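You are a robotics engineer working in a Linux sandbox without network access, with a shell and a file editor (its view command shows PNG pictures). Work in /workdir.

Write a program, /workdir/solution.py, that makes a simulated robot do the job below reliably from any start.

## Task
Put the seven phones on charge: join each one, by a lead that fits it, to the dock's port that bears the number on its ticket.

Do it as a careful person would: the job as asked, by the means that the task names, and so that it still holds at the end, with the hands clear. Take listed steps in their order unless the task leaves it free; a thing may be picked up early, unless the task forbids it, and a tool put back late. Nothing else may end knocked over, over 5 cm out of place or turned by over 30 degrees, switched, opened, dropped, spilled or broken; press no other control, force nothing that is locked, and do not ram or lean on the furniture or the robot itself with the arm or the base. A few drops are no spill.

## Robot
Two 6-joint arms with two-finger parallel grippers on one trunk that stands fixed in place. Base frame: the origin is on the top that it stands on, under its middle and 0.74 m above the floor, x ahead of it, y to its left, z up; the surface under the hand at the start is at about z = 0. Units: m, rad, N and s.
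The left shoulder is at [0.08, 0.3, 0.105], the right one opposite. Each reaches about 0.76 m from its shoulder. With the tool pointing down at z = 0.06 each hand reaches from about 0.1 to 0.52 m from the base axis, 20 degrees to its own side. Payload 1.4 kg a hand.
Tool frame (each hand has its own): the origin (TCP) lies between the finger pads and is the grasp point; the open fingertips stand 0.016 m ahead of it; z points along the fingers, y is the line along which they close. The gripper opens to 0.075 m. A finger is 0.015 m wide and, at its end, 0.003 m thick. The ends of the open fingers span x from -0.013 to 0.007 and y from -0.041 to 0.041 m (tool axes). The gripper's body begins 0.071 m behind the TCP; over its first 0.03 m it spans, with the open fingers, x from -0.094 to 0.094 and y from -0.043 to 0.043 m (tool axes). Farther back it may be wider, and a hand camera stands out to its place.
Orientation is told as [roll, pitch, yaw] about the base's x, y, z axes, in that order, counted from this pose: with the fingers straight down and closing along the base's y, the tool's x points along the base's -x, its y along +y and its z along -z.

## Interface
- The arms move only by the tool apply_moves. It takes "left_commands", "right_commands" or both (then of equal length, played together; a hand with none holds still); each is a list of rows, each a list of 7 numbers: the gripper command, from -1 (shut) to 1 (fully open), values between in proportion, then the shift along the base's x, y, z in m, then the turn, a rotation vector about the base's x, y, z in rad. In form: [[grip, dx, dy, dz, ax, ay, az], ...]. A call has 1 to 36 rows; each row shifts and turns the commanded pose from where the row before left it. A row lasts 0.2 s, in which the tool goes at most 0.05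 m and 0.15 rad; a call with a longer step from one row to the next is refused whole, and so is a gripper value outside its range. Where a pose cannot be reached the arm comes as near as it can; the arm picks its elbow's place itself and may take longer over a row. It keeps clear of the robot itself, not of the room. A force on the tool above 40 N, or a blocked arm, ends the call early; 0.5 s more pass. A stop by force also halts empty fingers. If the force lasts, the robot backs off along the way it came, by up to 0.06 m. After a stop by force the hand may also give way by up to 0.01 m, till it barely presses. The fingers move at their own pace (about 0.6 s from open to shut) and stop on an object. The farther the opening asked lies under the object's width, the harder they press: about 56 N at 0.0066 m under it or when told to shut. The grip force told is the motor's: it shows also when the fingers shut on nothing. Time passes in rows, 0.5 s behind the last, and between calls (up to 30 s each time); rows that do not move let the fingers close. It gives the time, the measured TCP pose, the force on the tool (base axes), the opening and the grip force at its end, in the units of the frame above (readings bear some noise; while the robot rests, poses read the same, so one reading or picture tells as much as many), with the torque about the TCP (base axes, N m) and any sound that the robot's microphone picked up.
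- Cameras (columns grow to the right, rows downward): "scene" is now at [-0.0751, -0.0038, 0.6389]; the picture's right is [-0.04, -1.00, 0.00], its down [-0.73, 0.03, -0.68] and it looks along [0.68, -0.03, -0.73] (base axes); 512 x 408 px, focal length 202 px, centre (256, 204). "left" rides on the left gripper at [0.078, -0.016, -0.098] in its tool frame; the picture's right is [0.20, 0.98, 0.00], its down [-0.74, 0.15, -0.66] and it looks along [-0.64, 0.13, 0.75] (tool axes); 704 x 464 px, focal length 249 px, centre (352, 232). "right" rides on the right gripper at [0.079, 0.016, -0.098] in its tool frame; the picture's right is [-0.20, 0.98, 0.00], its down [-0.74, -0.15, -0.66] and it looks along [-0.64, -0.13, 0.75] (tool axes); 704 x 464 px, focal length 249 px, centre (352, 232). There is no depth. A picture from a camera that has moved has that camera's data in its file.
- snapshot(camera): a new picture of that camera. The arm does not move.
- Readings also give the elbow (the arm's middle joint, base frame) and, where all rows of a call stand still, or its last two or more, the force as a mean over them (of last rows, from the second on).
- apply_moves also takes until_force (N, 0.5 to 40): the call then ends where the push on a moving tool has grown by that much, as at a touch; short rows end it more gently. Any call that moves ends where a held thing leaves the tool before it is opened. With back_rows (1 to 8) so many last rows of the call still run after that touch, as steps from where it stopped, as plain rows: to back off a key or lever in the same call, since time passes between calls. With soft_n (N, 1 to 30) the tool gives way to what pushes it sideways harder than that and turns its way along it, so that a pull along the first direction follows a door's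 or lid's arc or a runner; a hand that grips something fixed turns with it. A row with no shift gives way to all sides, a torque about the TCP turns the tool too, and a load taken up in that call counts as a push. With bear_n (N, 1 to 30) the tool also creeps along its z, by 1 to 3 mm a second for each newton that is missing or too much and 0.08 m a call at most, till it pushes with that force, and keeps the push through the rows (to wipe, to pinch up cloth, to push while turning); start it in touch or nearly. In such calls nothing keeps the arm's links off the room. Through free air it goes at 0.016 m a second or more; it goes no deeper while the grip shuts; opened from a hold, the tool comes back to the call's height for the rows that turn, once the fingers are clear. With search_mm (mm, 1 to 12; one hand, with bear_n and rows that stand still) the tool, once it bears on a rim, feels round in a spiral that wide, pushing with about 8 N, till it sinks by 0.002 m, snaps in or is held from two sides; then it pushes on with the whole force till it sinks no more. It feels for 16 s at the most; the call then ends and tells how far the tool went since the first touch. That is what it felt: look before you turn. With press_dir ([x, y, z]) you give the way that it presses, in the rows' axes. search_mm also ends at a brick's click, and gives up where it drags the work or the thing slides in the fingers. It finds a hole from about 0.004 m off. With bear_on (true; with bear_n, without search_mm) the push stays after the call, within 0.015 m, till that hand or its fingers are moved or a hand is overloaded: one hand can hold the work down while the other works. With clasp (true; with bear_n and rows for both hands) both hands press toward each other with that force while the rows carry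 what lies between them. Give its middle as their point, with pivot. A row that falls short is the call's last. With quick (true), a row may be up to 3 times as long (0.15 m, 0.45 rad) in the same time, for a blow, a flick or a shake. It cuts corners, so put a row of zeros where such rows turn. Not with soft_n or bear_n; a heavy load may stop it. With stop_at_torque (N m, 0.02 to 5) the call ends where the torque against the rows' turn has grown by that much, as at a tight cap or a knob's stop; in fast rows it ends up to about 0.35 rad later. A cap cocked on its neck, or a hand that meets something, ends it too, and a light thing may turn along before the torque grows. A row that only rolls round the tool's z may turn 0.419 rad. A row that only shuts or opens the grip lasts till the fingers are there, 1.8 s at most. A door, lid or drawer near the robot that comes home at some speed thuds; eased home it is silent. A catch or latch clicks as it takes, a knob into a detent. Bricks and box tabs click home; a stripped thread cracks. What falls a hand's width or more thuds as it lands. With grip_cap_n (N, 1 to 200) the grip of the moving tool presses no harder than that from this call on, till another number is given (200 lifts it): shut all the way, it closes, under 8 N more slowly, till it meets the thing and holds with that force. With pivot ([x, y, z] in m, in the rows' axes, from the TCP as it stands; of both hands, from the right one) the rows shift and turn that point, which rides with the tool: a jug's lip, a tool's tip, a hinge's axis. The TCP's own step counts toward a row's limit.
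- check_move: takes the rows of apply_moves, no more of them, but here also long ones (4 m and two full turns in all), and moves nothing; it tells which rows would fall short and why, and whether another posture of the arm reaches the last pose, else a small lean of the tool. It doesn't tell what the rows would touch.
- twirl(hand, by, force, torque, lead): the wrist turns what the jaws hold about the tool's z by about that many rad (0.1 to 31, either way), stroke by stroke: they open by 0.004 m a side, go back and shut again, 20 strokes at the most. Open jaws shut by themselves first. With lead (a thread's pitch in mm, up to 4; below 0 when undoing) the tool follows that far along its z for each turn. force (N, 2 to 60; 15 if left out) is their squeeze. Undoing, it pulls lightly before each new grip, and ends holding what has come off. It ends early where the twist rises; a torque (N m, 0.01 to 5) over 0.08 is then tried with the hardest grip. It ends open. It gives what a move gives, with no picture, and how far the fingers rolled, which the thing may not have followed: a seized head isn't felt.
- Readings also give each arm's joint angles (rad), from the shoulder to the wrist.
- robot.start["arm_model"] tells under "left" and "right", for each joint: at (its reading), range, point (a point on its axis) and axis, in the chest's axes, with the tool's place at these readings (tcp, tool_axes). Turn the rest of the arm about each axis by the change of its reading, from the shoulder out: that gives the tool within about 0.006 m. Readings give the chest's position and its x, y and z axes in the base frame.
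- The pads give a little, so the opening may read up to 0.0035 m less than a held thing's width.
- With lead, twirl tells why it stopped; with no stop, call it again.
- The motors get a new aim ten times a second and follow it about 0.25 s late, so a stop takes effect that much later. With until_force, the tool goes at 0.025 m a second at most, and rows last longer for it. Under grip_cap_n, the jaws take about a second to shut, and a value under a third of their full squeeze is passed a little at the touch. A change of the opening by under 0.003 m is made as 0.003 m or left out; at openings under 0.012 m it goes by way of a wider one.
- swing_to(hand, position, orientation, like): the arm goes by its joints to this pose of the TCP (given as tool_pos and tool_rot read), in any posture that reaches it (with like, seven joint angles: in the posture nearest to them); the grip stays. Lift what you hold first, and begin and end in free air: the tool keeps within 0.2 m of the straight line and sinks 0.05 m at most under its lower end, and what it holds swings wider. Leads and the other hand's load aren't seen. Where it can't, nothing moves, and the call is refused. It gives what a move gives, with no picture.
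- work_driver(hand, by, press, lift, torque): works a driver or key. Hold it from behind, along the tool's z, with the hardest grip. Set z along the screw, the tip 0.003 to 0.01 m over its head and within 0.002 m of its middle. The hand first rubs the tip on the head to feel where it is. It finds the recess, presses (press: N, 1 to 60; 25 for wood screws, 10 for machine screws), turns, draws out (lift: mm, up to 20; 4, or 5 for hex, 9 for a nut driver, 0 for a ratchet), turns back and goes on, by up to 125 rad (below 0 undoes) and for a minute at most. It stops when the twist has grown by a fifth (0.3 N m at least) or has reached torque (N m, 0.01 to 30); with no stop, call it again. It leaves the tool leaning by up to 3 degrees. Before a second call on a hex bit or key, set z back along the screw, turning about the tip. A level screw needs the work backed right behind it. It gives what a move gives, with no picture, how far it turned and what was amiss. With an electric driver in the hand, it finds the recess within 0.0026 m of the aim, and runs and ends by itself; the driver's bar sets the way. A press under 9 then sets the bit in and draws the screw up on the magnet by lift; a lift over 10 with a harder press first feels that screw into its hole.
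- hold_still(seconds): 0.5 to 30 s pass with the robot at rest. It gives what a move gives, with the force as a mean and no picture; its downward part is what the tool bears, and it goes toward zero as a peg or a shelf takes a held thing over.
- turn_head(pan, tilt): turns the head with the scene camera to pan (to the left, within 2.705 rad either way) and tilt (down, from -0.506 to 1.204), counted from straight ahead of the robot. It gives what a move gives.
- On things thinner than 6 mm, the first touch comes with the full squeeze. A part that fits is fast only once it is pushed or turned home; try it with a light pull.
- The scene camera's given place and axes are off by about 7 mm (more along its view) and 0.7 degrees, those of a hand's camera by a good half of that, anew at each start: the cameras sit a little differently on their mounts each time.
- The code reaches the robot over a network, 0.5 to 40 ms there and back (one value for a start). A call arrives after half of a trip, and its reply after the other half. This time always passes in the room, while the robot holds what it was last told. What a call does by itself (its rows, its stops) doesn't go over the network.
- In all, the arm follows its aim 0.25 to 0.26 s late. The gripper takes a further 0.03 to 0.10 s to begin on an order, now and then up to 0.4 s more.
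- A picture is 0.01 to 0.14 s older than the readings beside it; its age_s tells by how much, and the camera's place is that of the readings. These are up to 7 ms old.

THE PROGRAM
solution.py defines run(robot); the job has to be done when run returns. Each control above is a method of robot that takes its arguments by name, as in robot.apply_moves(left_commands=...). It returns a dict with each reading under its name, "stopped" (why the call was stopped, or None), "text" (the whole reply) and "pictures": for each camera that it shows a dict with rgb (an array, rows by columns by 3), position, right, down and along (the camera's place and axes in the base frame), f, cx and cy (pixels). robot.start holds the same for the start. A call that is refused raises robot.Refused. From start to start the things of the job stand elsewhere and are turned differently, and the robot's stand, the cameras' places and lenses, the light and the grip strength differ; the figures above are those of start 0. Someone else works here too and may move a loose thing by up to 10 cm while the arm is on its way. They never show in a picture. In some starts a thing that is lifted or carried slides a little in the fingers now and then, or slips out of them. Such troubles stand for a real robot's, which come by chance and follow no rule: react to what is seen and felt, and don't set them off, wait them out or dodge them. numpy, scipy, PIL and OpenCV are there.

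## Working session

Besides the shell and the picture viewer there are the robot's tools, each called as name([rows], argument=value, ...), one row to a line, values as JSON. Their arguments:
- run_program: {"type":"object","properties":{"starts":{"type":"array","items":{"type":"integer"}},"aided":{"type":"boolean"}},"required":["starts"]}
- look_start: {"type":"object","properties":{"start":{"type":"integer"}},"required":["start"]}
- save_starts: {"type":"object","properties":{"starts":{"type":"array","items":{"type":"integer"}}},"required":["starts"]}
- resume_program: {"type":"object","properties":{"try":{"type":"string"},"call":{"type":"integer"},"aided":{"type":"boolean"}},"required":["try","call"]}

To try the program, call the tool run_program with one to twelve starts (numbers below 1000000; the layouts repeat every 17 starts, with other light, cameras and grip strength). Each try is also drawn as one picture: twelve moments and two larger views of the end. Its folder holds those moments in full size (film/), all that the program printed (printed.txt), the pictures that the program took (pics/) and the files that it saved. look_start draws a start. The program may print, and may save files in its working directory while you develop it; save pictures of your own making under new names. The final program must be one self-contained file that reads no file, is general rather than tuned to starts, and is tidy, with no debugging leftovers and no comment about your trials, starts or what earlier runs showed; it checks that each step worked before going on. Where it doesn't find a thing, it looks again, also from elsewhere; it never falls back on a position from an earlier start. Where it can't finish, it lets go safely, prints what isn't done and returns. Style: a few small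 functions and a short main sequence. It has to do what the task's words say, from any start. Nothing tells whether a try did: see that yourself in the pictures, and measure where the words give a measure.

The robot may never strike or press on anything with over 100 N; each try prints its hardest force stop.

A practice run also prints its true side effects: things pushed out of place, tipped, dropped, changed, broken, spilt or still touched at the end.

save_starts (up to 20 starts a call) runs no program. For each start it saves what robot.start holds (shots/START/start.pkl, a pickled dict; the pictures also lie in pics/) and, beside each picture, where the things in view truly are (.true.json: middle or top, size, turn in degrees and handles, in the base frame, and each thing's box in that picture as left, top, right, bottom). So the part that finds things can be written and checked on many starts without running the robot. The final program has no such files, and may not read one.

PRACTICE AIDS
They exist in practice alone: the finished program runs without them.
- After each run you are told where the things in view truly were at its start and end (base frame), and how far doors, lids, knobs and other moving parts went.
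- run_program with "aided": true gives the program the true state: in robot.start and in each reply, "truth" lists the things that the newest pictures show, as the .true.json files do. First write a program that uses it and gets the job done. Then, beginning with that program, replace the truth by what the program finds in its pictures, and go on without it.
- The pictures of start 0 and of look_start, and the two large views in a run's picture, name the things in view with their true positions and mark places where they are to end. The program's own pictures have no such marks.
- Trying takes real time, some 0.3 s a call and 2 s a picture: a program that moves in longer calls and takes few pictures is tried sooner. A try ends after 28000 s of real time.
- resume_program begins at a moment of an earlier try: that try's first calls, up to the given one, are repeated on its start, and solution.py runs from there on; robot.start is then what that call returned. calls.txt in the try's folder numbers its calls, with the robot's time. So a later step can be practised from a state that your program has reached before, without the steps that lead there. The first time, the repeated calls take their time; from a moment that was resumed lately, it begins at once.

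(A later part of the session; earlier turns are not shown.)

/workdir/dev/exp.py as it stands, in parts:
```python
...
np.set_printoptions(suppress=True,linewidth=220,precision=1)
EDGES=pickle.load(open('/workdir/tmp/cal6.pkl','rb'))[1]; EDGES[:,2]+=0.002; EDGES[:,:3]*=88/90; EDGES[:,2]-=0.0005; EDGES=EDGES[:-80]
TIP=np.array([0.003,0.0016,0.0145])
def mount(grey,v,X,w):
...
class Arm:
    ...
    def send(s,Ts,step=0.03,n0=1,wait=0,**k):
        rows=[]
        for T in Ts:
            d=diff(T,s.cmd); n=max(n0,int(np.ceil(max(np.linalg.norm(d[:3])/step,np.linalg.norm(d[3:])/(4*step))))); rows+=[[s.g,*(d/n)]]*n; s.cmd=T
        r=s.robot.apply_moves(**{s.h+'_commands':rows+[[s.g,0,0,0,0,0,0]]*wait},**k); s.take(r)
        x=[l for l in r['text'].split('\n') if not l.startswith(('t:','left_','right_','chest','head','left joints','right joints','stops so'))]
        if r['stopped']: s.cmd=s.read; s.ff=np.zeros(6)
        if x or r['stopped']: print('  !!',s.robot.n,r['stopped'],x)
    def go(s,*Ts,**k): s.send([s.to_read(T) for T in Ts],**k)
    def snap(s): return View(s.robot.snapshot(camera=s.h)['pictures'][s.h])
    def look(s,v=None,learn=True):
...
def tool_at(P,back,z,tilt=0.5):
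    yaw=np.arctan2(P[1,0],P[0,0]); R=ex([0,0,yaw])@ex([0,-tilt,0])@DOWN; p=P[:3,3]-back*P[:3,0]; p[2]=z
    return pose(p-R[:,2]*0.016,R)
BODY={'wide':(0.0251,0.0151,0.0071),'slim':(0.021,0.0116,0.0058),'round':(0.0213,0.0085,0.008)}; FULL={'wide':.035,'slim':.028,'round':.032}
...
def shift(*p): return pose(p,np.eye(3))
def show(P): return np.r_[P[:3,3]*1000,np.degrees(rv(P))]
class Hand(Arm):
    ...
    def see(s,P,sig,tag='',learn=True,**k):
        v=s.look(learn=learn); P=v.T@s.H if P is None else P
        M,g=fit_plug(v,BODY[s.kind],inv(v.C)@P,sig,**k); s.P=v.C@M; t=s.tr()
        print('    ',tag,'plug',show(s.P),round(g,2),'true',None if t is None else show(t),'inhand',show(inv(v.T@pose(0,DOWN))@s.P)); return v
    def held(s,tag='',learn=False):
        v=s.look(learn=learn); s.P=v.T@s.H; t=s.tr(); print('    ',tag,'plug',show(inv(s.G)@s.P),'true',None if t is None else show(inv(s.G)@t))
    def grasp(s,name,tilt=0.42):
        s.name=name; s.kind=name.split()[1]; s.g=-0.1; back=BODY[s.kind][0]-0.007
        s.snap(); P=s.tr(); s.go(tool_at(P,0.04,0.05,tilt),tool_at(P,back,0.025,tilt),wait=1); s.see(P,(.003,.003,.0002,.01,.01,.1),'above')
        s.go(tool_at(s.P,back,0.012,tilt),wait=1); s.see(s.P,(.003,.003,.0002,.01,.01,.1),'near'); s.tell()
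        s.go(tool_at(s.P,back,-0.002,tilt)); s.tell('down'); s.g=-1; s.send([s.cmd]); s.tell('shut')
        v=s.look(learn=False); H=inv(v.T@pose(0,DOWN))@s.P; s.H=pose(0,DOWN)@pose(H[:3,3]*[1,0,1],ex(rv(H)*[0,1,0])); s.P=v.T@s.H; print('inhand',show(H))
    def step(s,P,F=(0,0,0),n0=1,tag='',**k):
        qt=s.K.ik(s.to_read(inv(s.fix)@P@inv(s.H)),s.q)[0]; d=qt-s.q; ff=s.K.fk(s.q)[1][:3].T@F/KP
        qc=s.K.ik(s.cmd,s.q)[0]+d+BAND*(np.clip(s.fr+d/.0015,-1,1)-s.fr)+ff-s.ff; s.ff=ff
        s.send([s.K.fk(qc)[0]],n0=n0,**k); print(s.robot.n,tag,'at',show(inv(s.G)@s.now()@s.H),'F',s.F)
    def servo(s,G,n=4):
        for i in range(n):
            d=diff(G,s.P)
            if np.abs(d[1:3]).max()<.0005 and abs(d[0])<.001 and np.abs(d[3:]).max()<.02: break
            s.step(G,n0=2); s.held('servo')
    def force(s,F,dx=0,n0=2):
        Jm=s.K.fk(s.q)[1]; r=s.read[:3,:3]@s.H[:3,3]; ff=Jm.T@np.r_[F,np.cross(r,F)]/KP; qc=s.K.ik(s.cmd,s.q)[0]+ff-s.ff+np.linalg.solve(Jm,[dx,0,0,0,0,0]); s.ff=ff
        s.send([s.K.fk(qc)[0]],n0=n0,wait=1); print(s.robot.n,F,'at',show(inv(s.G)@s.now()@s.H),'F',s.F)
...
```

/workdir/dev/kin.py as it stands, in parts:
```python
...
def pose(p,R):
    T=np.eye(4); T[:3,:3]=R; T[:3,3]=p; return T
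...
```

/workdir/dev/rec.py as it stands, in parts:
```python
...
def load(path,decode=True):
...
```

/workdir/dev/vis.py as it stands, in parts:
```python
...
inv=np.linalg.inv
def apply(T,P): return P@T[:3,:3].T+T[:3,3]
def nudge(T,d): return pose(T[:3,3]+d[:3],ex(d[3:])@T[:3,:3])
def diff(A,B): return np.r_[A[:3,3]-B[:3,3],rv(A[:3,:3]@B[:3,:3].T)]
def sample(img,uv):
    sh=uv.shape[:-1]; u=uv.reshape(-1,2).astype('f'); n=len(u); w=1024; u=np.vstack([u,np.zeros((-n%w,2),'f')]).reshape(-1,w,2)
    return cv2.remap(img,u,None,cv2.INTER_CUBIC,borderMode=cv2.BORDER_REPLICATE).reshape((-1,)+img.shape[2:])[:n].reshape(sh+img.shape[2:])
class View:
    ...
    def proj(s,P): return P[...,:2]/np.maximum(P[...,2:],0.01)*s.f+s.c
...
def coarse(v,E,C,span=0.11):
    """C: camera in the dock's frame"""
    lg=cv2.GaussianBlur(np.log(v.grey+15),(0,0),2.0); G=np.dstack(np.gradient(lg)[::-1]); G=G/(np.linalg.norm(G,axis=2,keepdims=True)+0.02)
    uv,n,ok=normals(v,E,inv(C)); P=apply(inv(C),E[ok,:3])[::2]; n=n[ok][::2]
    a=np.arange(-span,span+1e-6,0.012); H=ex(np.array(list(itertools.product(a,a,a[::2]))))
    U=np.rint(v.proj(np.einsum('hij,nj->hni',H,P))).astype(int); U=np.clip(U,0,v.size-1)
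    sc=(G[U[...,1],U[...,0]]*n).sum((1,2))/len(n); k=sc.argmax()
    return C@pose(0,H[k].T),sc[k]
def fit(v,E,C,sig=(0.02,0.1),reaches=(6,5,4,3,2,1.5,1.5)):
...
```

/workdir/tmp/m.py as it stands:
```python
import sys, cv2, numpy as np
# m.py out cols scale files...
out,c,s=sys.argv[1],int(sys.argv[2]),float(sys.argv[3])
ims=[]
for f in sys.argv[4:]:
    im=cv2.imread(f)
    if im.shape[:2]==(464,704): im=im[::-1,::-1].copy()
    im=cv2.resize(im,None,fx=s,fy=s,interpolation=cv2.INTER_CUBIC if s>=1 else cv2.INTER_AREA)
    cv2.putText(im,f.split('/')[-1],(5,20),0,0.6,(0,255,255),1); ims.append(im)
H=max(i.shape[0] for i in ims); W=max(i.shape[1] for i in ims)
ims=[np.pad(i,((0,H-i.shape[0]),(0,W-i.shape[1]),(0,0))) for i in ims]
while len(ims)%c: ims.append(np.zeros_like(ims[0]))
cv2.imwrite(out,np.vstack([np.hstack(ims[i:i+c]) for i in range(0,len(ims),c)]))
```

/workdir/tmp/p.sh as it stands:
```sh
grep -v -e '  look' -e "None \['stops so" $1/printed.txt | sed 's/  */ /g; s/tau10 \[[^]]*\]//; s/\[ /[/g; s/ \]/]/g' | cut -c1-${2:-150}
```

```bash
cd /workdir && d=$(ls runs | tail -1 | cut -c1-3); for s in 0 13; do sh tmp/p.sh runs/${d}_start$s | grep -v -e '^$' -e above -e ' tip ' -e '^[0-9]* at' | sed 's/ at \[[^]]*\]//' ; done
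```

```text
===== red wide plug
 near plug [-58.9 202.9 4. 0.1 -0.2 14.7] 0.9 true [-58.6 202.9 4. 0. 0. 15.] inhand [13.8 0.2 -32. 0.1 23.8 -0.1]
inhand [17.4 -0. -21.7 -0.2 24.6 -0.7]
 front plug [-12.9 -1.8 -1.4 0.3 0. 0.1] true [-13.7 -2.1 0. 0. 0. 0.]
 servo plug [-7.4 0.7 0.9 -0.2 0.6 -0.2] true [-7.7 0.9 2. 0. 0. 0.]
 servo plug [-6.9 1.3 0.2 0.2 0.4 0.2] true [-7.7 1.9 1. 0. 0. 0.]
 servo plug [-7. 0.9 -0.8 0.2 0.2 0.1] true [-7.7 0.9 0. 0. 0. 0.]
 servo plug [-6.9 -0.1 -0.5 0.2 0.2 -0.1] true [-7.7 -0.1 1. 0. 0. 0.]
 servo plug [-7.3 0.1 -0.4 0.3 0.8 -0.2] true [-7.7 -0.1 0.9 0. 1. 0.]
 servo plug [-7.7 -0.1 -0.4 0.1 1.2 -0.2] true [-7.7 -0.1 0.9 0. 1. 0.]
 touch plug [-8. 0.1 -0.3 0.3 1.8 -0.5] true [-8.7 -0.1 0.7 0. 2. 0.]
29 [1, 0, 0] F [-9.5 -0.2 3.8]
 1 plug [-8.1 0.1 -0.3 0.2 1.8 -0.5] true [-8.7 -0.1 0.7 0. 2. 0.]
31 [2, 0, 0] F [-15.4 1.4 3.3]
 2 plug [-8.3 0. -0.3 0.2 2. -0.4] true [-8.7 -0.1 0.7 0. 2. 0.]
33 [4, 0, 0] F [-14.1 0.2 4.5]
 4 plug [-8.7 -0. -0.2 0.3 2.4 -0.4] true [-8.7 -0.1 0.7 0. 2. 0.]
35 [6, 0, 0] F [-16.4 0.5 5.7]
 6 plug [-8.7 0.1 -0.2 0.2 2.6 -0.5] true [-9.7 -0.1 0.7 0. 2. 0.]
37 [8, 0, 0] F [-19.1 1. 5.]
 8 plug [-9. 0.1 -0.2 0.3 2.8 -0.4] true [-9.7 -0.1 0.6 0. 3. 0.]
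39 [10, 0, 0] F [-21.7 0.9 5.5]
 10 plug [-9. -0. -0.2 0.3 2.9 -0.4] true [-9.7 -0.1 0.6 0. 3. 0.]
41 [12, 0, 0] F [-22.1 0.5 5.9]
 12 plug [-9. -0. -0.2 0.3 2.8 -0.4] true [-9.7 -0.1 0.6 0. 3. 0.]
43 [14, 0, 0] F [-23.9 0.8 4.7]
 14 plug [-9.1 0. -0.1 0.3 2.9 -0.4] true [-9.7 -0.1 0.6 0. 3. 0.]
45 [16, 0, 0] F [-26.4 1.8 3.7]
 16 plug [-9. 0. -0.2 0.3 2.9 -0.4] true [-9.7 -0.1 0.6 0. 3. 0.]
47 [8, 0, 0] F [-18.4 1.9 5.2]
 8 plug [-9. 0. -0.1 0.4 3. -0.4] true [-9.7 -0.1 0.6 0. 3. 0.]
49 [0, 0, 0] F [-7.4 -0.3 5.5]
 0 plug [-9.2 0.1 -0.1 0.4 3.1 -0.5] true [-9.7 -0.1 0.6 0. 3. 0.]
51 [-3, 0, 0] F [-3.9 0.5 5.3]
 -3 plug [-9.3 0.1 -0.2 0.4 3.2 -0.5] true [-9.7 0.9 0.6 0. 3. 0.]
53 [0, 0, 0] F [-8.9 1.8 6.9]
 0 plug [-9.2 0.1 -0.2 0.4 3.1 -0.5] true [-9.7 -0.1 0.6 0. 3. 0.]
 left plug [-19. 221.6 18.6 0.4 3.2 -0.4] 0.16 true [-25.3 216.3 4. 0. 0. -4.] inhand [-3.1 4.4 -39.3 0.5 29.4 -0.1]
===== red slim plug
 near plug [-46.9 161.2 3.9 0.8 0.3 -2.2] 0.85 true [-45.9 161.5 4. 0. 0. -3.] inhand [5.9 -1. -30.9 0.8 24.7 0.4]
inhand [12.4 -1.2 -18.8 0.9 24.8 0.1]
 front plug [-13.2 -0.4 -5.2 -0.2 -0.5 0.2] true [-12.1 0. -5.4 0. -1. 1.]
 servo plug [-7.5 -0.9 0.4 0.2 0.7 -0.1] true [-7.1 -1. 0.5 0. 0. 1.]
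 servo plug [-4.2 0.1 1.5 0.2 0. 0.] true [-3.1 0. 1.6 0. -1. 1.]
 servo plug [-6.8 0.8 -0.1 -0.3 -0. 0.1] true [-6.1 1. -0.4 0. -1. 1.]
 servo plug [-6.3 0.6 0.4 0.1 0.1 0.1] true [-5.1 1. 0.6 0. -1. 1.]
 servo plug [-2.5 -0.3 0.7 0.1 -0.1 -0.1] true [-2.1 -0.1 0.6 0. -1. 0.]
 servo plug [-2.2 -0.3 0.7 0.1 -0.1 -0.1] true [-1.1 -0.1 0.6 0. -1. 0.]
 touch plug [-1.6 -0.5 0.8 0.2 0.3 -0.] true [-1.1 -0.1 0.5 0. 0. 0.]
83 [1, 0, 0] F [-4.3 0.8 1.2]
 1 plug [-1. -0.6 0.8 0.1 0.4 -0.] true [-0.1 -0.1 0.5 0. 0. 0.]
85 [2, 0, 0] F [-0.4 0.9 2.2]
 2 plug [-0.8 -0.7 0.9 0.2 0.6 -0.] true [-0.1 -0.1 0.5 0. 0. 0.]
87 [4, 0, 0] F [-7. 0.9 0.]
 4 plug [-0.4 -0.7 0.9 0.1 0.6 -0.] true [-0.1 -0.1 1.5 0. 0. 0.]
89 [6, 0, 0] F [-11. 0.6 0.6]
 6 plug [0.2 -0.8 0.9 0.2 1.1 0.1] true [0.9 -1.1 1.4 0. 1. 0.]
91 [8, 0, 0] F [-10.7 -0.1 3.1]
 8 plug [1. -0.8 0.9 0.2 1.1 0.] true [1.9 -1.1 1.5 0. 0. 0.]
93 [10, 0, 0] F [-12.2 0. 1.2]
 10 plug [1.1 -0.8 0.9 0.3 1. -0.1] true [1.9 -0.1 1.5 0. 0. 0.]
95 [12, 0, 0] F [-13.4 1. 2.7]
 12 plug [1.5 -0.6 0.9 0.1 0.9 -0.1] true [1.9 -0.1 1.5 0. 0. 0.]
97 [14, 0, 0] F [-15.7 1.3 0.9]
 14 plug [2.1 -0.6 0.9 0.2 0.8 -0.2] true [2.9 -0.1 1.5 0. 0. 0.]
 !! 99 None ['heard: snap']
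99 [16, 0, 0] F [-19.7 1. -0.9]
 16 plug [5.5 -0.5 0.7 -0. -0. -0.1] true [5.9 -0.1 0.6 0. -1. 0.]
101 [8, 0, 0] F [-8.7 0.7 0.9]
 8 plug [5.6 -0.5 0.7 -0.1 0.2 -0.2] true [5.9 -0.1 0.5 0. 0. 0.]
103 [0, 0, 0] F [-0.5 0.7 1.7]
 0 plug [5.5 -0.5 0.7 -0.2 0.2 -0.3] true [5.9 -0.1 0.5 0. 0. 0.]
105 [-3, 0, 0] F [4.4 0.1 3.]
 -3 plug [5.4 -0.6 0.8 -0.2 0.4 -0.2] true [5.9 -0.1 0.5 0. 0. 0.]
107 [0, 0, 0] F [0.1 0.2 0.4]
 0 plug [5.4 -0.6 0.8 -0.1 0.4 -0.2] true [5.9 -0.1 0.5 0. 0. 0.]
 left plug [-17.1 262.9 66.6 -0.4 0.5 -0.2] 0.72 true [-13.9 263.9 64. 0. 0. 0.] inhand [12. -0.1 -40. -0.1 25.4 0.1]
===== grey wide plug
 near plug [-35.8 157.3 4. 0.1 -1.3 20.6] 0.73 true [-35.8 156.7 4. 0. 0. 21.] inhand [14.1 2.7 -32.5 0.1 23. -0.6]
inhand [18.4 0. -21. 0.1 23.6 0.1]
 front plug [-15.2 -1. 2.2 0.2 -0.4 0.1] true [-15.7 -1.1 2. 0. 0. 0.]
 servo plug [-8.5 0.4 0.7 -0.4 0.7 -0.1] true [-8.7 0.9 0.9 0. 1. 0.]
 servo plug [-8.9 0.7 0.7 -0.1 1.1 -0.2] true [-8.7 0.9 0.7 0. 2. 0.]
 servo plug [-8.4 1.2 0.4 0.5 0.6 -0.] true [-8.7 0.9 0.9 0. 1. 0.]
 servo plug [-8.2 1.1 0.3 0.5 0.4 -0.2] true [-8.7 0.9 -0.1 0. 1. 0.]
 servo plug [-9.1 1.3 0.3 0.6 1.3 -0.4] true [-9.7 1.9 0.7 0. 2. 0.]
 servo plug [-8.9 1. 0.3 0.4 1.2 -0.1] true [-8.7 0.9 0.7 0. 2. 0.]
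 touch plug [-9.5 1.1 0.3 0.6 1.8 -0.2] true [-9.7 0.9 0.7 0. 2. 0.]
29 [1, 0, 0] F [-15.3 1.6 11.2]
 1 plug [-9.6 1.1 0.3 0.5 1.8 -0.3] true [-9.7 0.9 0.7 0. 2. 0.]
31 [2, 0, 0] F [-16.3 -0.1 13.]
 2 plug [-10.3 1.1 0.4 0.5 2.6 -0.3] true [-10.7 0.9 0.6 0. 3. 0.]
33 [4, 0, 0] F [-20.9 1.6 12.7]
 4 plug [-10.5 1. 0.5 0.5 3. -0.2] true [-10.7 0.9 0.6 0. 3. 0.]
35 [6, 0, 0] F [-23.8 2. 11.3]
 6 plug [-10.7 1.1 0.5 0.5 3.2 -0.1] true [-10.7 0.9 0.4 0. 4. 0.]
37 [8, 0, 0] F [-23.3 -0.3 12.8]
 8 plug [-10.6 1. 0.5 0.4 3.1 -0.1] true [-10.7 0.9 0.4 0. 4. 0.]
39 [10, 0, 0] F [-27.9 0.5 11.6]
 10 plug [-10.5 1. 0.4 0.4 3. 0.1] true [-10.7 0.9 0.4 0. 4. 0.]
41 [12, 0, 0] F [-28.7 0.2 11.8]
 12 plug [-10.4 1. 0.4 0.5 2.9 0.2] true [-10.7 0.9 0.4 0. 4. 0.]
 !! 43 stopped in row 3 (left hand): the arm was blocked (hand on something outside); the commanded pose is now the measured one ['stopped in row 3 (l
43 [14, 0, 0] F [2. -1.2 0.5]
 14 plug [-24.1 5.2 -3.6 1.3 6.2 0.3] true [-21.7 3.9 -2.8 0. 6. 0.]
 left plug [-30.4 50.6 16. 1.3 6.4 0.4] 0.17 true [-23.4 38.9 3.9 0.1 1. -7.] inhand [5.9 1. -47.1 0.7 27.9 -0.]
===== grey round plug
 near plug [-46.7 107.2 4.9 -0.2 -0.8 38.8] 0.88 true [-45.8 108.4 5. 0. 0. 39.] inhand [-7. 11.7 -35.5 0.3 27.5 -0.3]
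inhand [2.9 14.7 -16.8 -0.5 26.7 0.2]
 front plug [5.3 -1.4 4.4 -0.7 -4.5 0.3] true [-22.3 20.4 -60.5 0. 0. 39.]
 servo plug [-7.7 1.9 -1.9 0.8 1.1 -0.2] true [-22.3 20.4 -60.5 0. 0. 39.]
 servo plug [-5.7 -0.4 -2.4 -0.1 0.3 0.1] true [-22.3 20.4 -60.5 0. 0. 39.]
 servo plug [-5.9 0. 0.2 -0. 0.2 0.] true [-22.3 20.4 -60.5 0. 0. 39.]
 servo plug [-1.9 -1.4 1.2 -0.2 -0.4 -0.] true [-22.3 20.4 -60.5 0. 0. 39.]
 servo plug [-3. -0.4 -0.1 -0. 0. -0.1] true [-22.3 20.4 -60.5 0. 0. 39.]
 touch plug [1.8 -1.4 -0.1 0. -0.1 -0.1] true [-22.3 20.4 -60.5 0. 0. 39.]
71 [1, 0, 0] F [-1.6 0.2 0.3]
 1 plug [5.2 -2. 1. -0.1 -0.7 -0.1] true [-22.3 20.4 -60.5 0. 0. 39.]
73 [2, 0, 0] F [-3.2 0.1 1.8]
 2 plug [5.2 -2. 1. -0. -0.6 -0.3] true [-22.3 20.4 -60.5 0. 0. 39.]
75 [4, 0, 0] F [-6.1 1.1 -0.3]
 4 plug [5.2 -2. 1. 0.1 -0.4 -0.3] true [-22.3 20.4 -60.5 0. 0. 39.]
77 [6, 0, 0] F [-9.7 0.4 1.8]
 6 plug [5.2 -2. 1.1 0.2 0. -0.5] true [-22.3 20.4 -60.5 0. 0. 39.]
79 [8, 0, 0] F [-12.2 1.4 2.5]
 8 plug [5.2 -2. 1.1 0.2 0.2 -0.5] true [-22.3 20.4 -60.5 0. 0. 39.]
81 [10, 0, 0] F [-11.9 -0.5 5.2]
 10 plug [5.2 -1.9 1.1 0.3 0.2 -0.7] true [-22.3 20.4 -60.5 0. 0. 39.]
83 [12, 0, 0] F [-15.6 1.6 1.5]
 12 plug [5.2 -2. 1.1 0.2 0.3 -0.8] true [-22.3 20.4 -60.5 0. 0. 39.]
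85 [14, 0, 0] F [-18.2 0.1 3.3]
 14 plug [5.1 -1.9 1.1 0.4 0.5 -0.8] true [-22.3 20.4 -60.5 0. 0. 39.]
87 [16, 0, 0] F [-14.2 -0.2 6.8]
 16 plug [5.2 -1.9 1.1 0.4 0.5 -0.8] true [-22.3 20.4 -60.5 0. 0. 39.]
89 [8, 0, 0] F [-8.8 -1.1 1.1]
 8 plug [5.2 -1.9 1.1 0.5 0.5 -0.8] true [-22.3 20.4 -60.5 0. 0. 39.]
91 [0, 0, 0] F [1.6 -1.8 0.7]
 0 plug [4.6 -0.2 0.8 0.5 0.8 -0.6] true [-22.3 20.4 -60.5 0. 0. 39.]
93 [-3, 0, 0] F [-3.3 1.6 -0.4]
 -3 plug [-11.6 3.7 -5.1 1.1 4.3 -0.7] true [-22.3 20.4 -60.5 0. 0. 39.]
95 [0, 0, 0] F [-3. 0.9 0.3]
 0 plug [5.2 -0.8 -0.8 0.2 0.4 -0.4] true [-22.3 20.4 -60.5 0. 0. 39.]
 left plug [-19.9 89.2 63.5 0.1 0.4 -0.5] 0.13 true [-45.8 108.4 5. 0. 0. 39.] inhand [1.9 0.7 -43.8 -0.1 26.8 -0.]
```

```bash
cd /workdir && ls runs/008_start0/film; python3 -c "
import cv2,glob
f=sorted(glob.glob('runs/008_start0/film/*.png')); print([cv2.imread(x).shape for x in f[:2]])"; sed -n '28,32p' runs/008_start0/calls.txt | cut -c1-100
```

```text
00_0s.png
01_6s.png
02_12s.png
03_24s.png
04_31s.png
05_36s.png
06_42s.png
07_47s.png
08_52s.png
09_64s.png
10_70s.png
11_72s.png
[(400, 640, 3), (400, 640, 3)]
28 18.4 s snapshot
29 19.6 s apply_moves
30 19.6 s snapshot
31 20.8 s apply_moves
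32 20.8 s snapshot
```

View /workdir/runs/008_start0/film.png

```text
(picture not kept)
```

```bash
cd /workdir && cp solution.py tmp/exp2.py && cat > solution.py <<'E'
import sys; sys.path.insert(0,'/workdir/dev')
from exp import *
def run(robot):
    r=robot.start; cmd=rpy(r['right_tool_pos'],r['right_tool_rot']); print([k for k in r if k in('arm_model','pictures')])
    for T in (rpy((0.36,-0.1,0.09),(0,-.3,0.7)),rpy((0.38,0.06,0.04),(0,-.45,1.4)),rpy((0.39,0.11,0.04),(0,-.5,1.6))):
        d=diff(T,cmd); cmd=T; r=robot.apply_moves(right_commands=[[1,*d/10]]*10+[[1,0,0,0,0,0,0]]); print(r['right_tool_pos'],r['right_tool_rot']); robot.snapshot(camera='right')
E
```

```text
(no output)
```

resume_program(try="008_start0", call=29)

```text
start 0: the program ran to its end; ended at 28 s after 6 calls; force stops 0; side effects: cd red a is still touched; picture: runs/009_start0/film.png
truly, at the start (base frame, m): white dock lead middle [0.201, 0.233, 0.002]; white wide plug middle [0.306, 0.244, 0.004], turned -95.0 degrees; white slim plug middle [0.303, 0.205, 0.004], turned -95.0 degrees; red dock lead middle [0.295, 0.15, 0.002]; red wide plug middle [0.392, 0.191, 0.004], turned -75.0 degrees; red slim plug middle [0.402, 0.152, 0.004], turned -78.0 degrees; grey dock lead middle [0.301, 0.078, 0.002]; grey wide plug middle [0.402, 0.095, 0.004], turned -88.0 degrees; grey round plug middle [0.409, 0.058, 0.005], turned -96.0 degrees; blue dock lead middle [0.285, -0.004, 0.003]; blue wide plug middle [0.389, 0.017, 0.004], turned -90.0 degrees; blue slim plug middle [0.39, -0.023, 0.004], turned -90.0 degrees; black dock lead middle [0.235, -0.04, 0.002]; black wide plug middle [0.336, -0.009, 0.004], turned -84.0 degrees; yellow dock lead middle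 [0.279, -0.236, 0.003]; yellow wide plug middle [0.359, -0.172, 0.004], turned -71.0 degrees
truly, at the end (base frame, m): white dock lead middle [0.201, 0.233, 0.002]; white wide plug middle [0.306, 0.244, 0.004], turned -95.0 degrees; white slim plug middle [0.303, 0.205, 0.004], turned -95.0 degrees; red dock lead middle [0.316, 0.192, 0.008]; red wide plug middle [0.432, 0.21, 0.022], turned -90.0 degrees; red slim plug middle [0.405, 0.152, 0.004], turned -88.0 degrees; grey dock lead middle [0.301, 0.078, 0.002]; grey wide plug middle [0.402, 0.095, 0.004], turned -88.0 degrees; grey round plug middle [0.409, 0.058, 0.005], turned -96.0 degrees; blue dock lead middle [0.285, -0.004, 0.003]; blue wide plug middle [0.389, 0.017, 0.004], turned -90.0 degrees; black dock lead middle [0.235, -0.04, 0.002]; black wide plug middle [0.336, -0.009, 0.004], turned -84.0 degrees; yellow dock lead middle [0.279, -0.236, 0.003]; green dock lead middle [0.27, -0.257, 0.004]; date stamp middle [0.428, 0.44, 0.028], turned -105.0 degrees
['pictures', 'arm_model']
[0.3603, -0.0997, 0.0921] [0.005, -0.298, 0.689]
[0.3805, 0.056, 0.0426] [-0.003, -0.445, 1.389]
[0.3888, 0.1054, 0.0432] [0.003, -0.491, 1.585]
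```

```bash
cd /workdir && d=runs/$(ls runs | tail -1); ls $d/pics | tail; python3 tmp/m.py tmp/a.png 1 2 $(ls $d/pics/*right.png | tail -2); for s in 9 12; do sh tmp/p.sh runs/008_start$s | grep -v -e '^$' -e above -e ' tip ' -e '^[0-9]* at' | sed 's/ at \[[^]]*\]//' | awk '/=====/{n++} n==2 || /inhand|touch/' | grep -v -e '^ servo' | head -32; done
```

```text
035_right.json
035_right.png
038_right.json
038_right.png
040_right.json
040_right.png
 near plug [-91.3 185. 4.1 -0.3 -0.2 -20.3] 0.79 true [-91.7 185.5 4. 0. 0. -19.] inhand [14.1 -0.8 -33.1 -0.5 24.1 -0.7]
inhand [15.8 0.2 -20.7 -0.4 25.2 0.1]
 touch plug [-7.9 -11.5 1.2 -1.6 1. -1.6] true [-8.7 -11.2 1.9 0. 1. -2.]
 left plug [-19.4 208.4 21.5 -1.1 2.6 -1.6] 0.1 true [-24.2 188.5 13.3 -0.5 -2. -27.] inhand [2.1 -30.2 -29.6 -4.4 27.4 -4.]
===== red slim plug
 near plug [-88.9 124.5 3.9 0.7 -0.3 -39.3] 0.74 true [-88.6 124.4 4. 0. 0. -40.] inhand [7.1 -0.3 -31.1 0.4 24.9 0.4]
inhand [12.5 0.1 -18.8 0.4 25.3 0.2]
 front plug [-14.5 -2. -1.7 0.1 -0.3 -0.1] true [-14.1 -1.9 -1.4 0. -1. 0.]
 touch plug [-1.5 -0.4 0.8 0.1 0.4 -0.1] true [-1.1 0.1 0.5 0. 0. 0.]
83 [1, 0, 0] F [-2.7 1.4 0.9]
 1 plug [-1.3 -0.5 0.8 0.1 0.4 -0.] true [-1.1 0.1 1.5 0. 0. 0.]
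85 [2, 0, 0] F [-5.2 1.3 1.2]
 2 plug [-0.6 -0.7 0.8 0. 0.6 -0.] true [-0.1 0.1 1.5 0. 0. 0.]
87 [4, 0, 0] F [-7.6 0.6 1.4]
 4 plug [-0.1 -0.8 0.9 0. 0.9 -0.2] true [0.9 0.1 1.4 0. 1. 0.]
89 [6, 0, 0] F [-9.2 0.3 0.4]
 6 plug [0.1 -0.8 0.9 0.1 1.1 -0.3] true [0.9 0.1 1.4 0. 1. 0.]
91 [8, 0, 0] F [-10.4 1. 0.7]
 8 plug [0.8 -0.8 1. -0.1 1.1 -0.3] true [1.9 0.1 1.4 0. 1. 0.]
93 [10, 0, 0] F [-12. 0.5 1.4]
 10 plug [1.3 -0.6 1. -0.1 1.2 -0.3] true [1.9 0.1 1.4 0. 1. 0.]
95 [12, 0, 0] F [-14.4 1.4 1.]
 12 plug [1.8 -0.5 0.8 -0.1 1. -0.4] true [2.9 0.1 1.4 0. 1. 0.]
97 [14, 0, 0] F [-15.3 1. 0.5]
 14 plug [2.5 -0.5 0.9 -0.2 0.9 -0.3] true [2.9 0.1 1.4 0. 1. 0.]
 !! 99 None ['heard: snap']
99 [16, 0, 0] F [-15.6 0.1 0.]
 16 plug [5.6 -0.5 0.8 -0.2 0.2 -0.2] true [5.9 0.1 1.5 0. 0. 0.]
101 [8, 0, 0] F [-13. 1.6 -1.4]
 8 plug [5.6 -0.5 0.9 -0.1 0.4 -0.1] true [5.9 0.1 1.5 0. 0. 0.]
103 [0, 0, 0] F [0.1 -0.4 1.8]
 0 plug [5.5 -0.5 0.9 -0.1 0.4 -0.1] true [5.9 0.1 1.5 0. 0. 0.]
 near plug [-93.6 41.5 4. 0.2 -0.3 -3.7] 0.73 true [-94.3 40.4 4. 0. 0. -4.] inhand [13.9 -0.3 -33.9 0.6 24.4 0.9]
inhand [17.1 0.5 -21.8 0.7 24.2 0.2]
 touch plug [-8.8 -0.1 -1.8 0.8 1.7 -0.7] true [-9.7 -1. -0.4 0. 3. 0.]
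 left plug [-21.3 43. 20.6 1.5 2.9 -1.6] 0.21 true [-27.2 27.4 4. 0. 0. -27.] inhand [13.5 6.4 -20.5 1.4 25.4 -0.9]
===== grey round plug
 near plug [-68.7 -15.3 5. -0.2 0. -24.7] 0.74 true [-67.3 -16.6 5. 0. 0. -28.] inhand [7.5 -1.7 -30.7 0.5 24.4 4.5]
inhand [11.7 -2.2 -18.2 0.5 24.3 0.1]
 front plug [-16.8 -2.5 -3.1 0.3 1.2 -0.3] true [-16.1 -3. -2.6 0. 1. 0.]
 touch plug [-0.3 -0.3 0.5 0.1 -0. -0.2] true [0.9 -1. 1.5 0. 0. 0.]
83 [1, 0, 0] F [-3.5 0.8 -1.7]
 1 plug [0.5 -0.3 0.5 0.2 0.3 -0.1] true [0.9 -1. 1.5 0. 0. 0.]
85 [2, 0, 0] F [-4.6 1.2 -0.5]
 2 plug [1.1 -0.2 0.5 0.3 0.4 -0.3] true [1.9 -1. 1.4 0. 1. 0.]
87 [4, 0, 0] F [-14. -7.8 -4.5]
 4 plug [1.9 -0.2 0.5 0.3 0.6 -0.3] true [2.9 -1. 1.4 0. 1. 0.]
89 [6, 0, 0] F [-7.8 -0.5 -0.1]
 6 plug [3.1 -0.4 0.5 0.2 0.6 0.] true [3.9 -0.9 1.4 -0. 1. 1.]
91 [8, 0, 0] F [-10.5 0.2 -0.9]
 8 plug [3.5 -0.3 0.6 0.4 0.7 -0.5] true [3.9 -1. 1.4 0. 1. 0.]
93 [10, 0, 0] F [-10.7 -0.1 1.]
 10 plug [4. -0.3 0.5 0.1 0.7 -0.7] true [4.9 -1. 1.4 0. 1. 0.]
95 [12, 0, 0] F [-13.9 1.4 -1.7]
 12 plug [4.2 -0.2 0.5 0.2 0.6 -0.7] true [4.9 -1. 1.4 0. 1. 0.]
97 [14, 0, 0] F [-15.7 0.1 0.]
 14 plug [4.8 -0.2 0.5 0.1 0.6 -0.7] true [5.9 -1. 1.4 0. 1. 0.]
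 !! 99 None ['heard: snap']
99 [16, 0, 0] F [-18.6 2.4 -1.7]
 16 plug [8.9 -0.2 0.4 0. -0.1 -0.5] true [9.9 -1. 1.5 0. 0. 0.]
101 [8, 0, 0] F [-5.7 -1.5 -1.1]
 8 plug [8.8 -0.2 0.4 -0. -0.1 -0.4] true [9.9 -1. 1.5 0. 0. 0.]
103 [0, 0, 0] F [-0.6 -1. -4.4]
 0 plug [8.8 -0.3 0.4 -0. -0. -0.2] true [9.9 -1. 1.5 0. 0. 0.]
```

View /workdir/tmp/a.png

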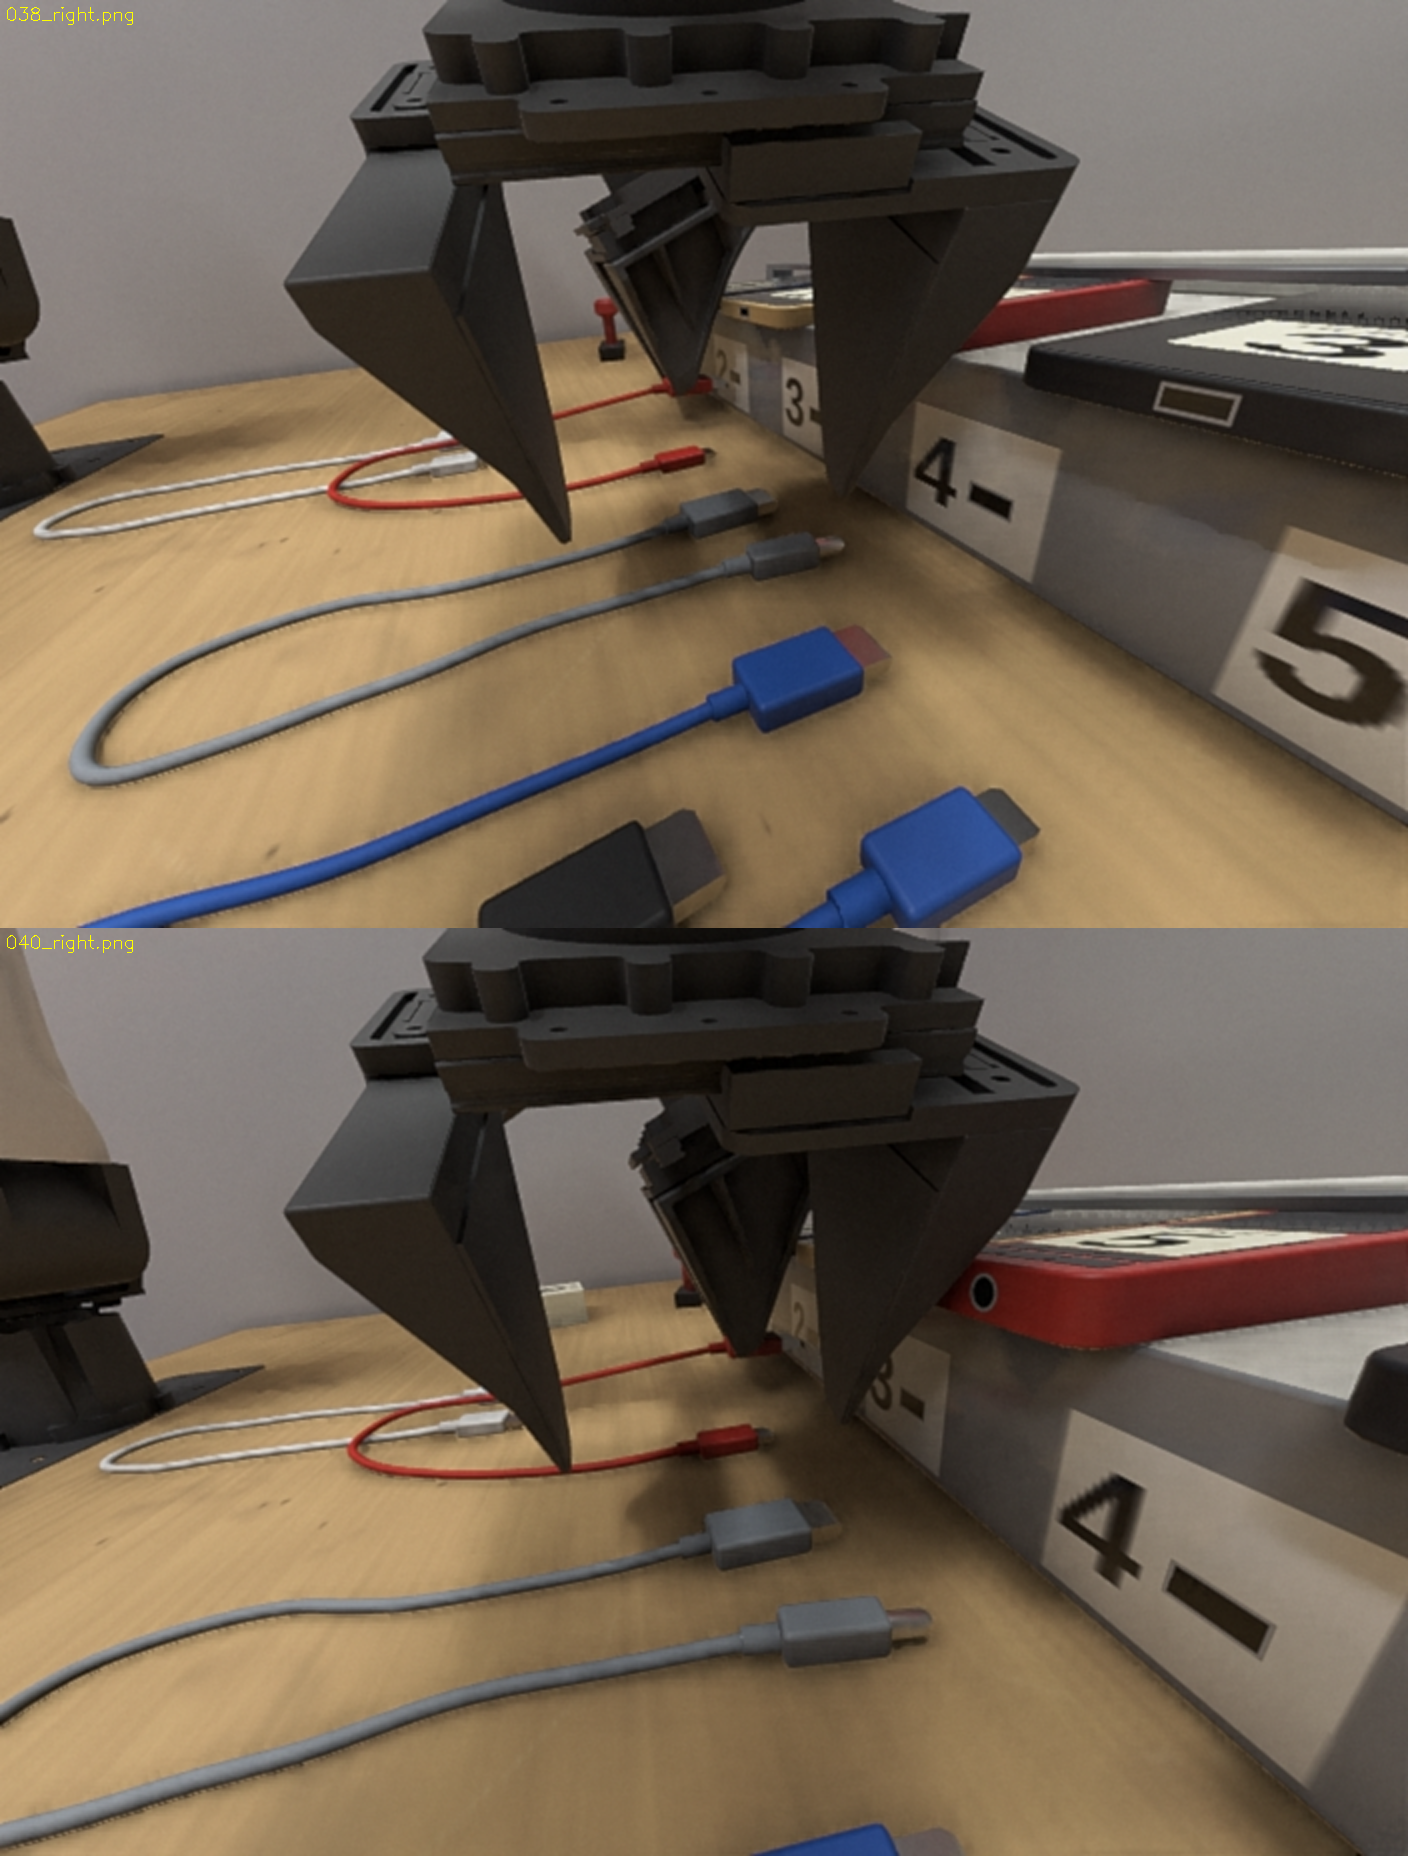

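```bash
cd /workdir && cat > tmp/side.py <<'E'
import sys,json; sys.path.insert(0,'dev')
from exp import *
D=pose((0.4582,-.0099,0),np.eye(3)); ims=[]
for n in ('038','040'):
    f='runs/009_start0/pics/%s_right'%n; p=json.load(open(f+'.json')); 
    if n=='038': print(p)
    p={k:np.array(v) if isinstance(v,list) else v for k,v in p.items()}; p['rgb']=cv2.imread(f+'.png')[...,::-1]
    v=View(p); C,sc=coarse(v,EDGES,inv(D)@v.read,0.12); C,info=fit(v,EDGES,C,reaches=(12,10,8,6,5,4,3,2,1.5,1.5)); print(show(C),info['n'],info['of'])
    z,x=np.meshgrid(np.arange(.15,-.01,-.00025),np.arange(-.13,.03,.00025),indexing='ij'); im=sample(v.rgb,v.proj(apply(inv(C),np.stack([x,0*x+.212,z],-1))))
    im=(255*(im.clip(0,255)/255)**.6).astype('u1')[...,::-1].copy(); px=lambda x,z:(int((x+130)*4),int((150-z)*4))
    for a in range(-120,31,20):
        for b in range(0,150,20): cv2.circle(im,px(a,b),1,(0,255,255),-1)
    cv2.polylines(im,[np.array([px(0,0),px(0,59),px(-13.5,59),px(-13.5,69),px(30,69)])],False,(0,255,0)); ims.append(im)
cv2.imwrite('tmp/a.png',np.hstack(ims))
E
python3 tmp/side.py
```

```text
{'position': [0.3449, -0.0523, 0.097], 'right': [-0.93, 0.3579, 0.0833], 'down': [0.2164, 0.3497, 0.9115], 'along': [0.2971, 0.8658, -0.4027], 'f': 249.0, 'cx': 352.0, 'cy': 232.0, 'age_s': 0.027}
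[-115.9  -46.5   94.1 -111.4   23.6   -8.9] 230 420
[ -84.5   -4.6   89.6 -110.6   12.7   -0.8] 171 369
```

View /workdir/tmp/a.png

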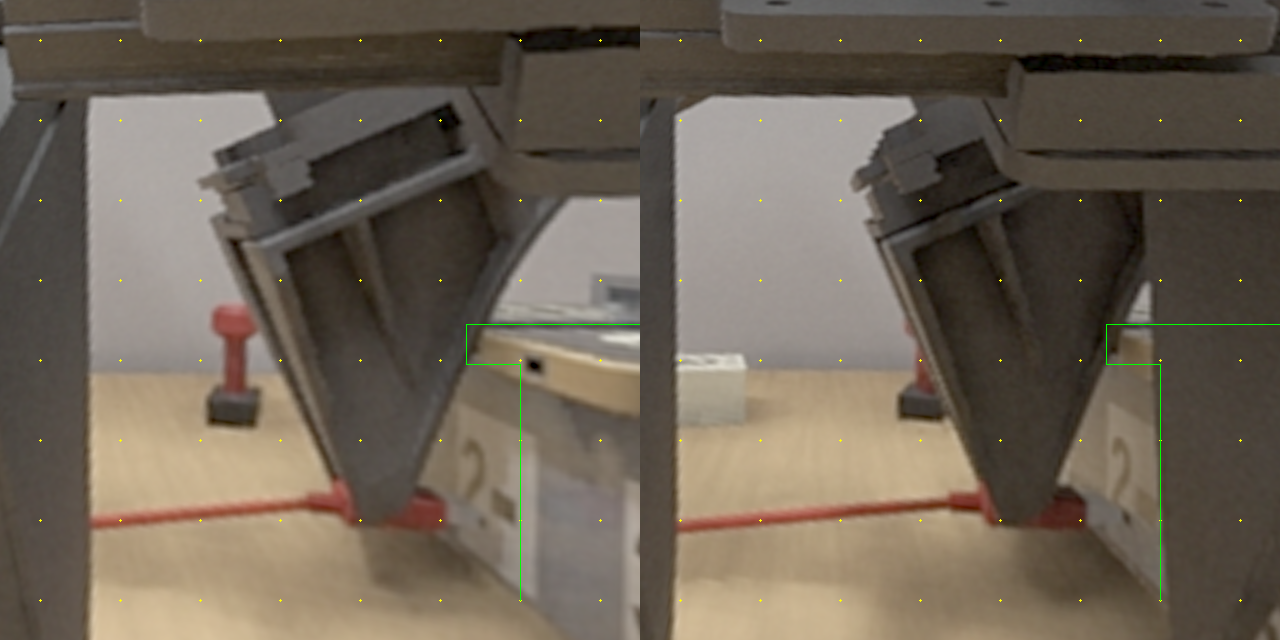

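```bash
cd /workdir && python3 - <<'E'
s=open('dev/exp.py').read()
s=s.replace("EDGES[:,2]-=0.0005","EDGES[:,2]+=0.0002")
s=s.replace("def grasp(s,name,tilt=0.42):","def grasp(s,name,tilt,back):").replace("; back=BODY[s.kind][0]-0.007","")
s=s.replace("s.go(tool_at(s.P,back,-0.002,tilt))","s.go(tool_at(s.P,back,-0.001,tilt))")
open('dev/exp.py','w').write(s)
E
cat > solution.py <<'E'
import sys; sys.path.insert(0,'/workdir/dev')
from exp import *
import os
def run(robot):
    robot=Rec(robot); st=int(os.getcwd().split('start')[-1])
    D=pose((0.4582,{0:-.0099,9:-.1101,13:.0901,12:-.009}[st],0),np.eye(3)); a=Hand(robot,'left',D)
    vs=[]
    for y in (0.25,0.1):
        a.send([rpy((0.28,y+D[1,3],0.12),(0,-0.2,0))],wait=1); vs.append(a.snap())
    a.X=mount(np.max([v.grey for v in vs],0),vs[0],a.X0,0.075)
    for v in vs[::-1]: a.look(v)
    tilt,back={0:(.72,.023),9:(.78,.021),12:(.66,.0255),13:(.85,.019)}[st]
    jobs={0:[('red',2,0,0),('grey',3,1.5,0),('white',1,0,2.5)],9:[('white',1,0,0),('grey',2,0,1.5),('red',3,-2.5,0)],12:[('red',1,0,0),('white',3,0,-1.5),('blue',4,3.5,0)],13:[('white',1,0,0),('red',2,-1,1),('blue',4,0,-2.5)]}[st]
    for col,k,dy,dz in jobs:
        name=col+' wide plug'; goal=(0,(4.5-k)*.088,.0217)
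        print('=====',name,dy,dz); a.grasp(name,tilt,back); tip=FULL[a.kind]-BODY[a.kind][0]-.0003; a.G=G=shift(*goal)@shift(-tip,0,0); G=shift(0,dy/1000,dz/1000)@G
        a.go(shift(-.02,0,.02)@a.P@inv(a.H),shift(-.03,0,0)@G@inv(a.H),shift(-.012,0,0)@G@inv(a.H),wait=1); a.held('front',True)
        a.servo(shift(-.003,0,0)@G)
        a.step(shift(.001,0,0)@G,n0=3); a.held('touch')
        for F,dx in ((2,.001),(5,.002),(8,.002),(11,0),(14,0),(16,0),(18,0),(20,0),(22,0),(24,0),(26,0)):
            a.force([F,0,0],dx)
            if a.r['stopped'] or 'snap' in a.r['text']: break
        a.held(F)
        for F in (F/2,0,-3,0): a.force([F,0,0])
        a.g=-.2; a.send([a.cmd]); P=a.P
        a.send([nudge(a.cmd,np.array([-.025,0,.02,0,0,0]))],wait=1); a.see(P,(.003,.003,.003,.01,.01,.01),'left')
        a.go(rpy((-.18,.18,.1),(0,-.4,0)))
    print('\n'*3000)
E
```

```text
(no output)
```

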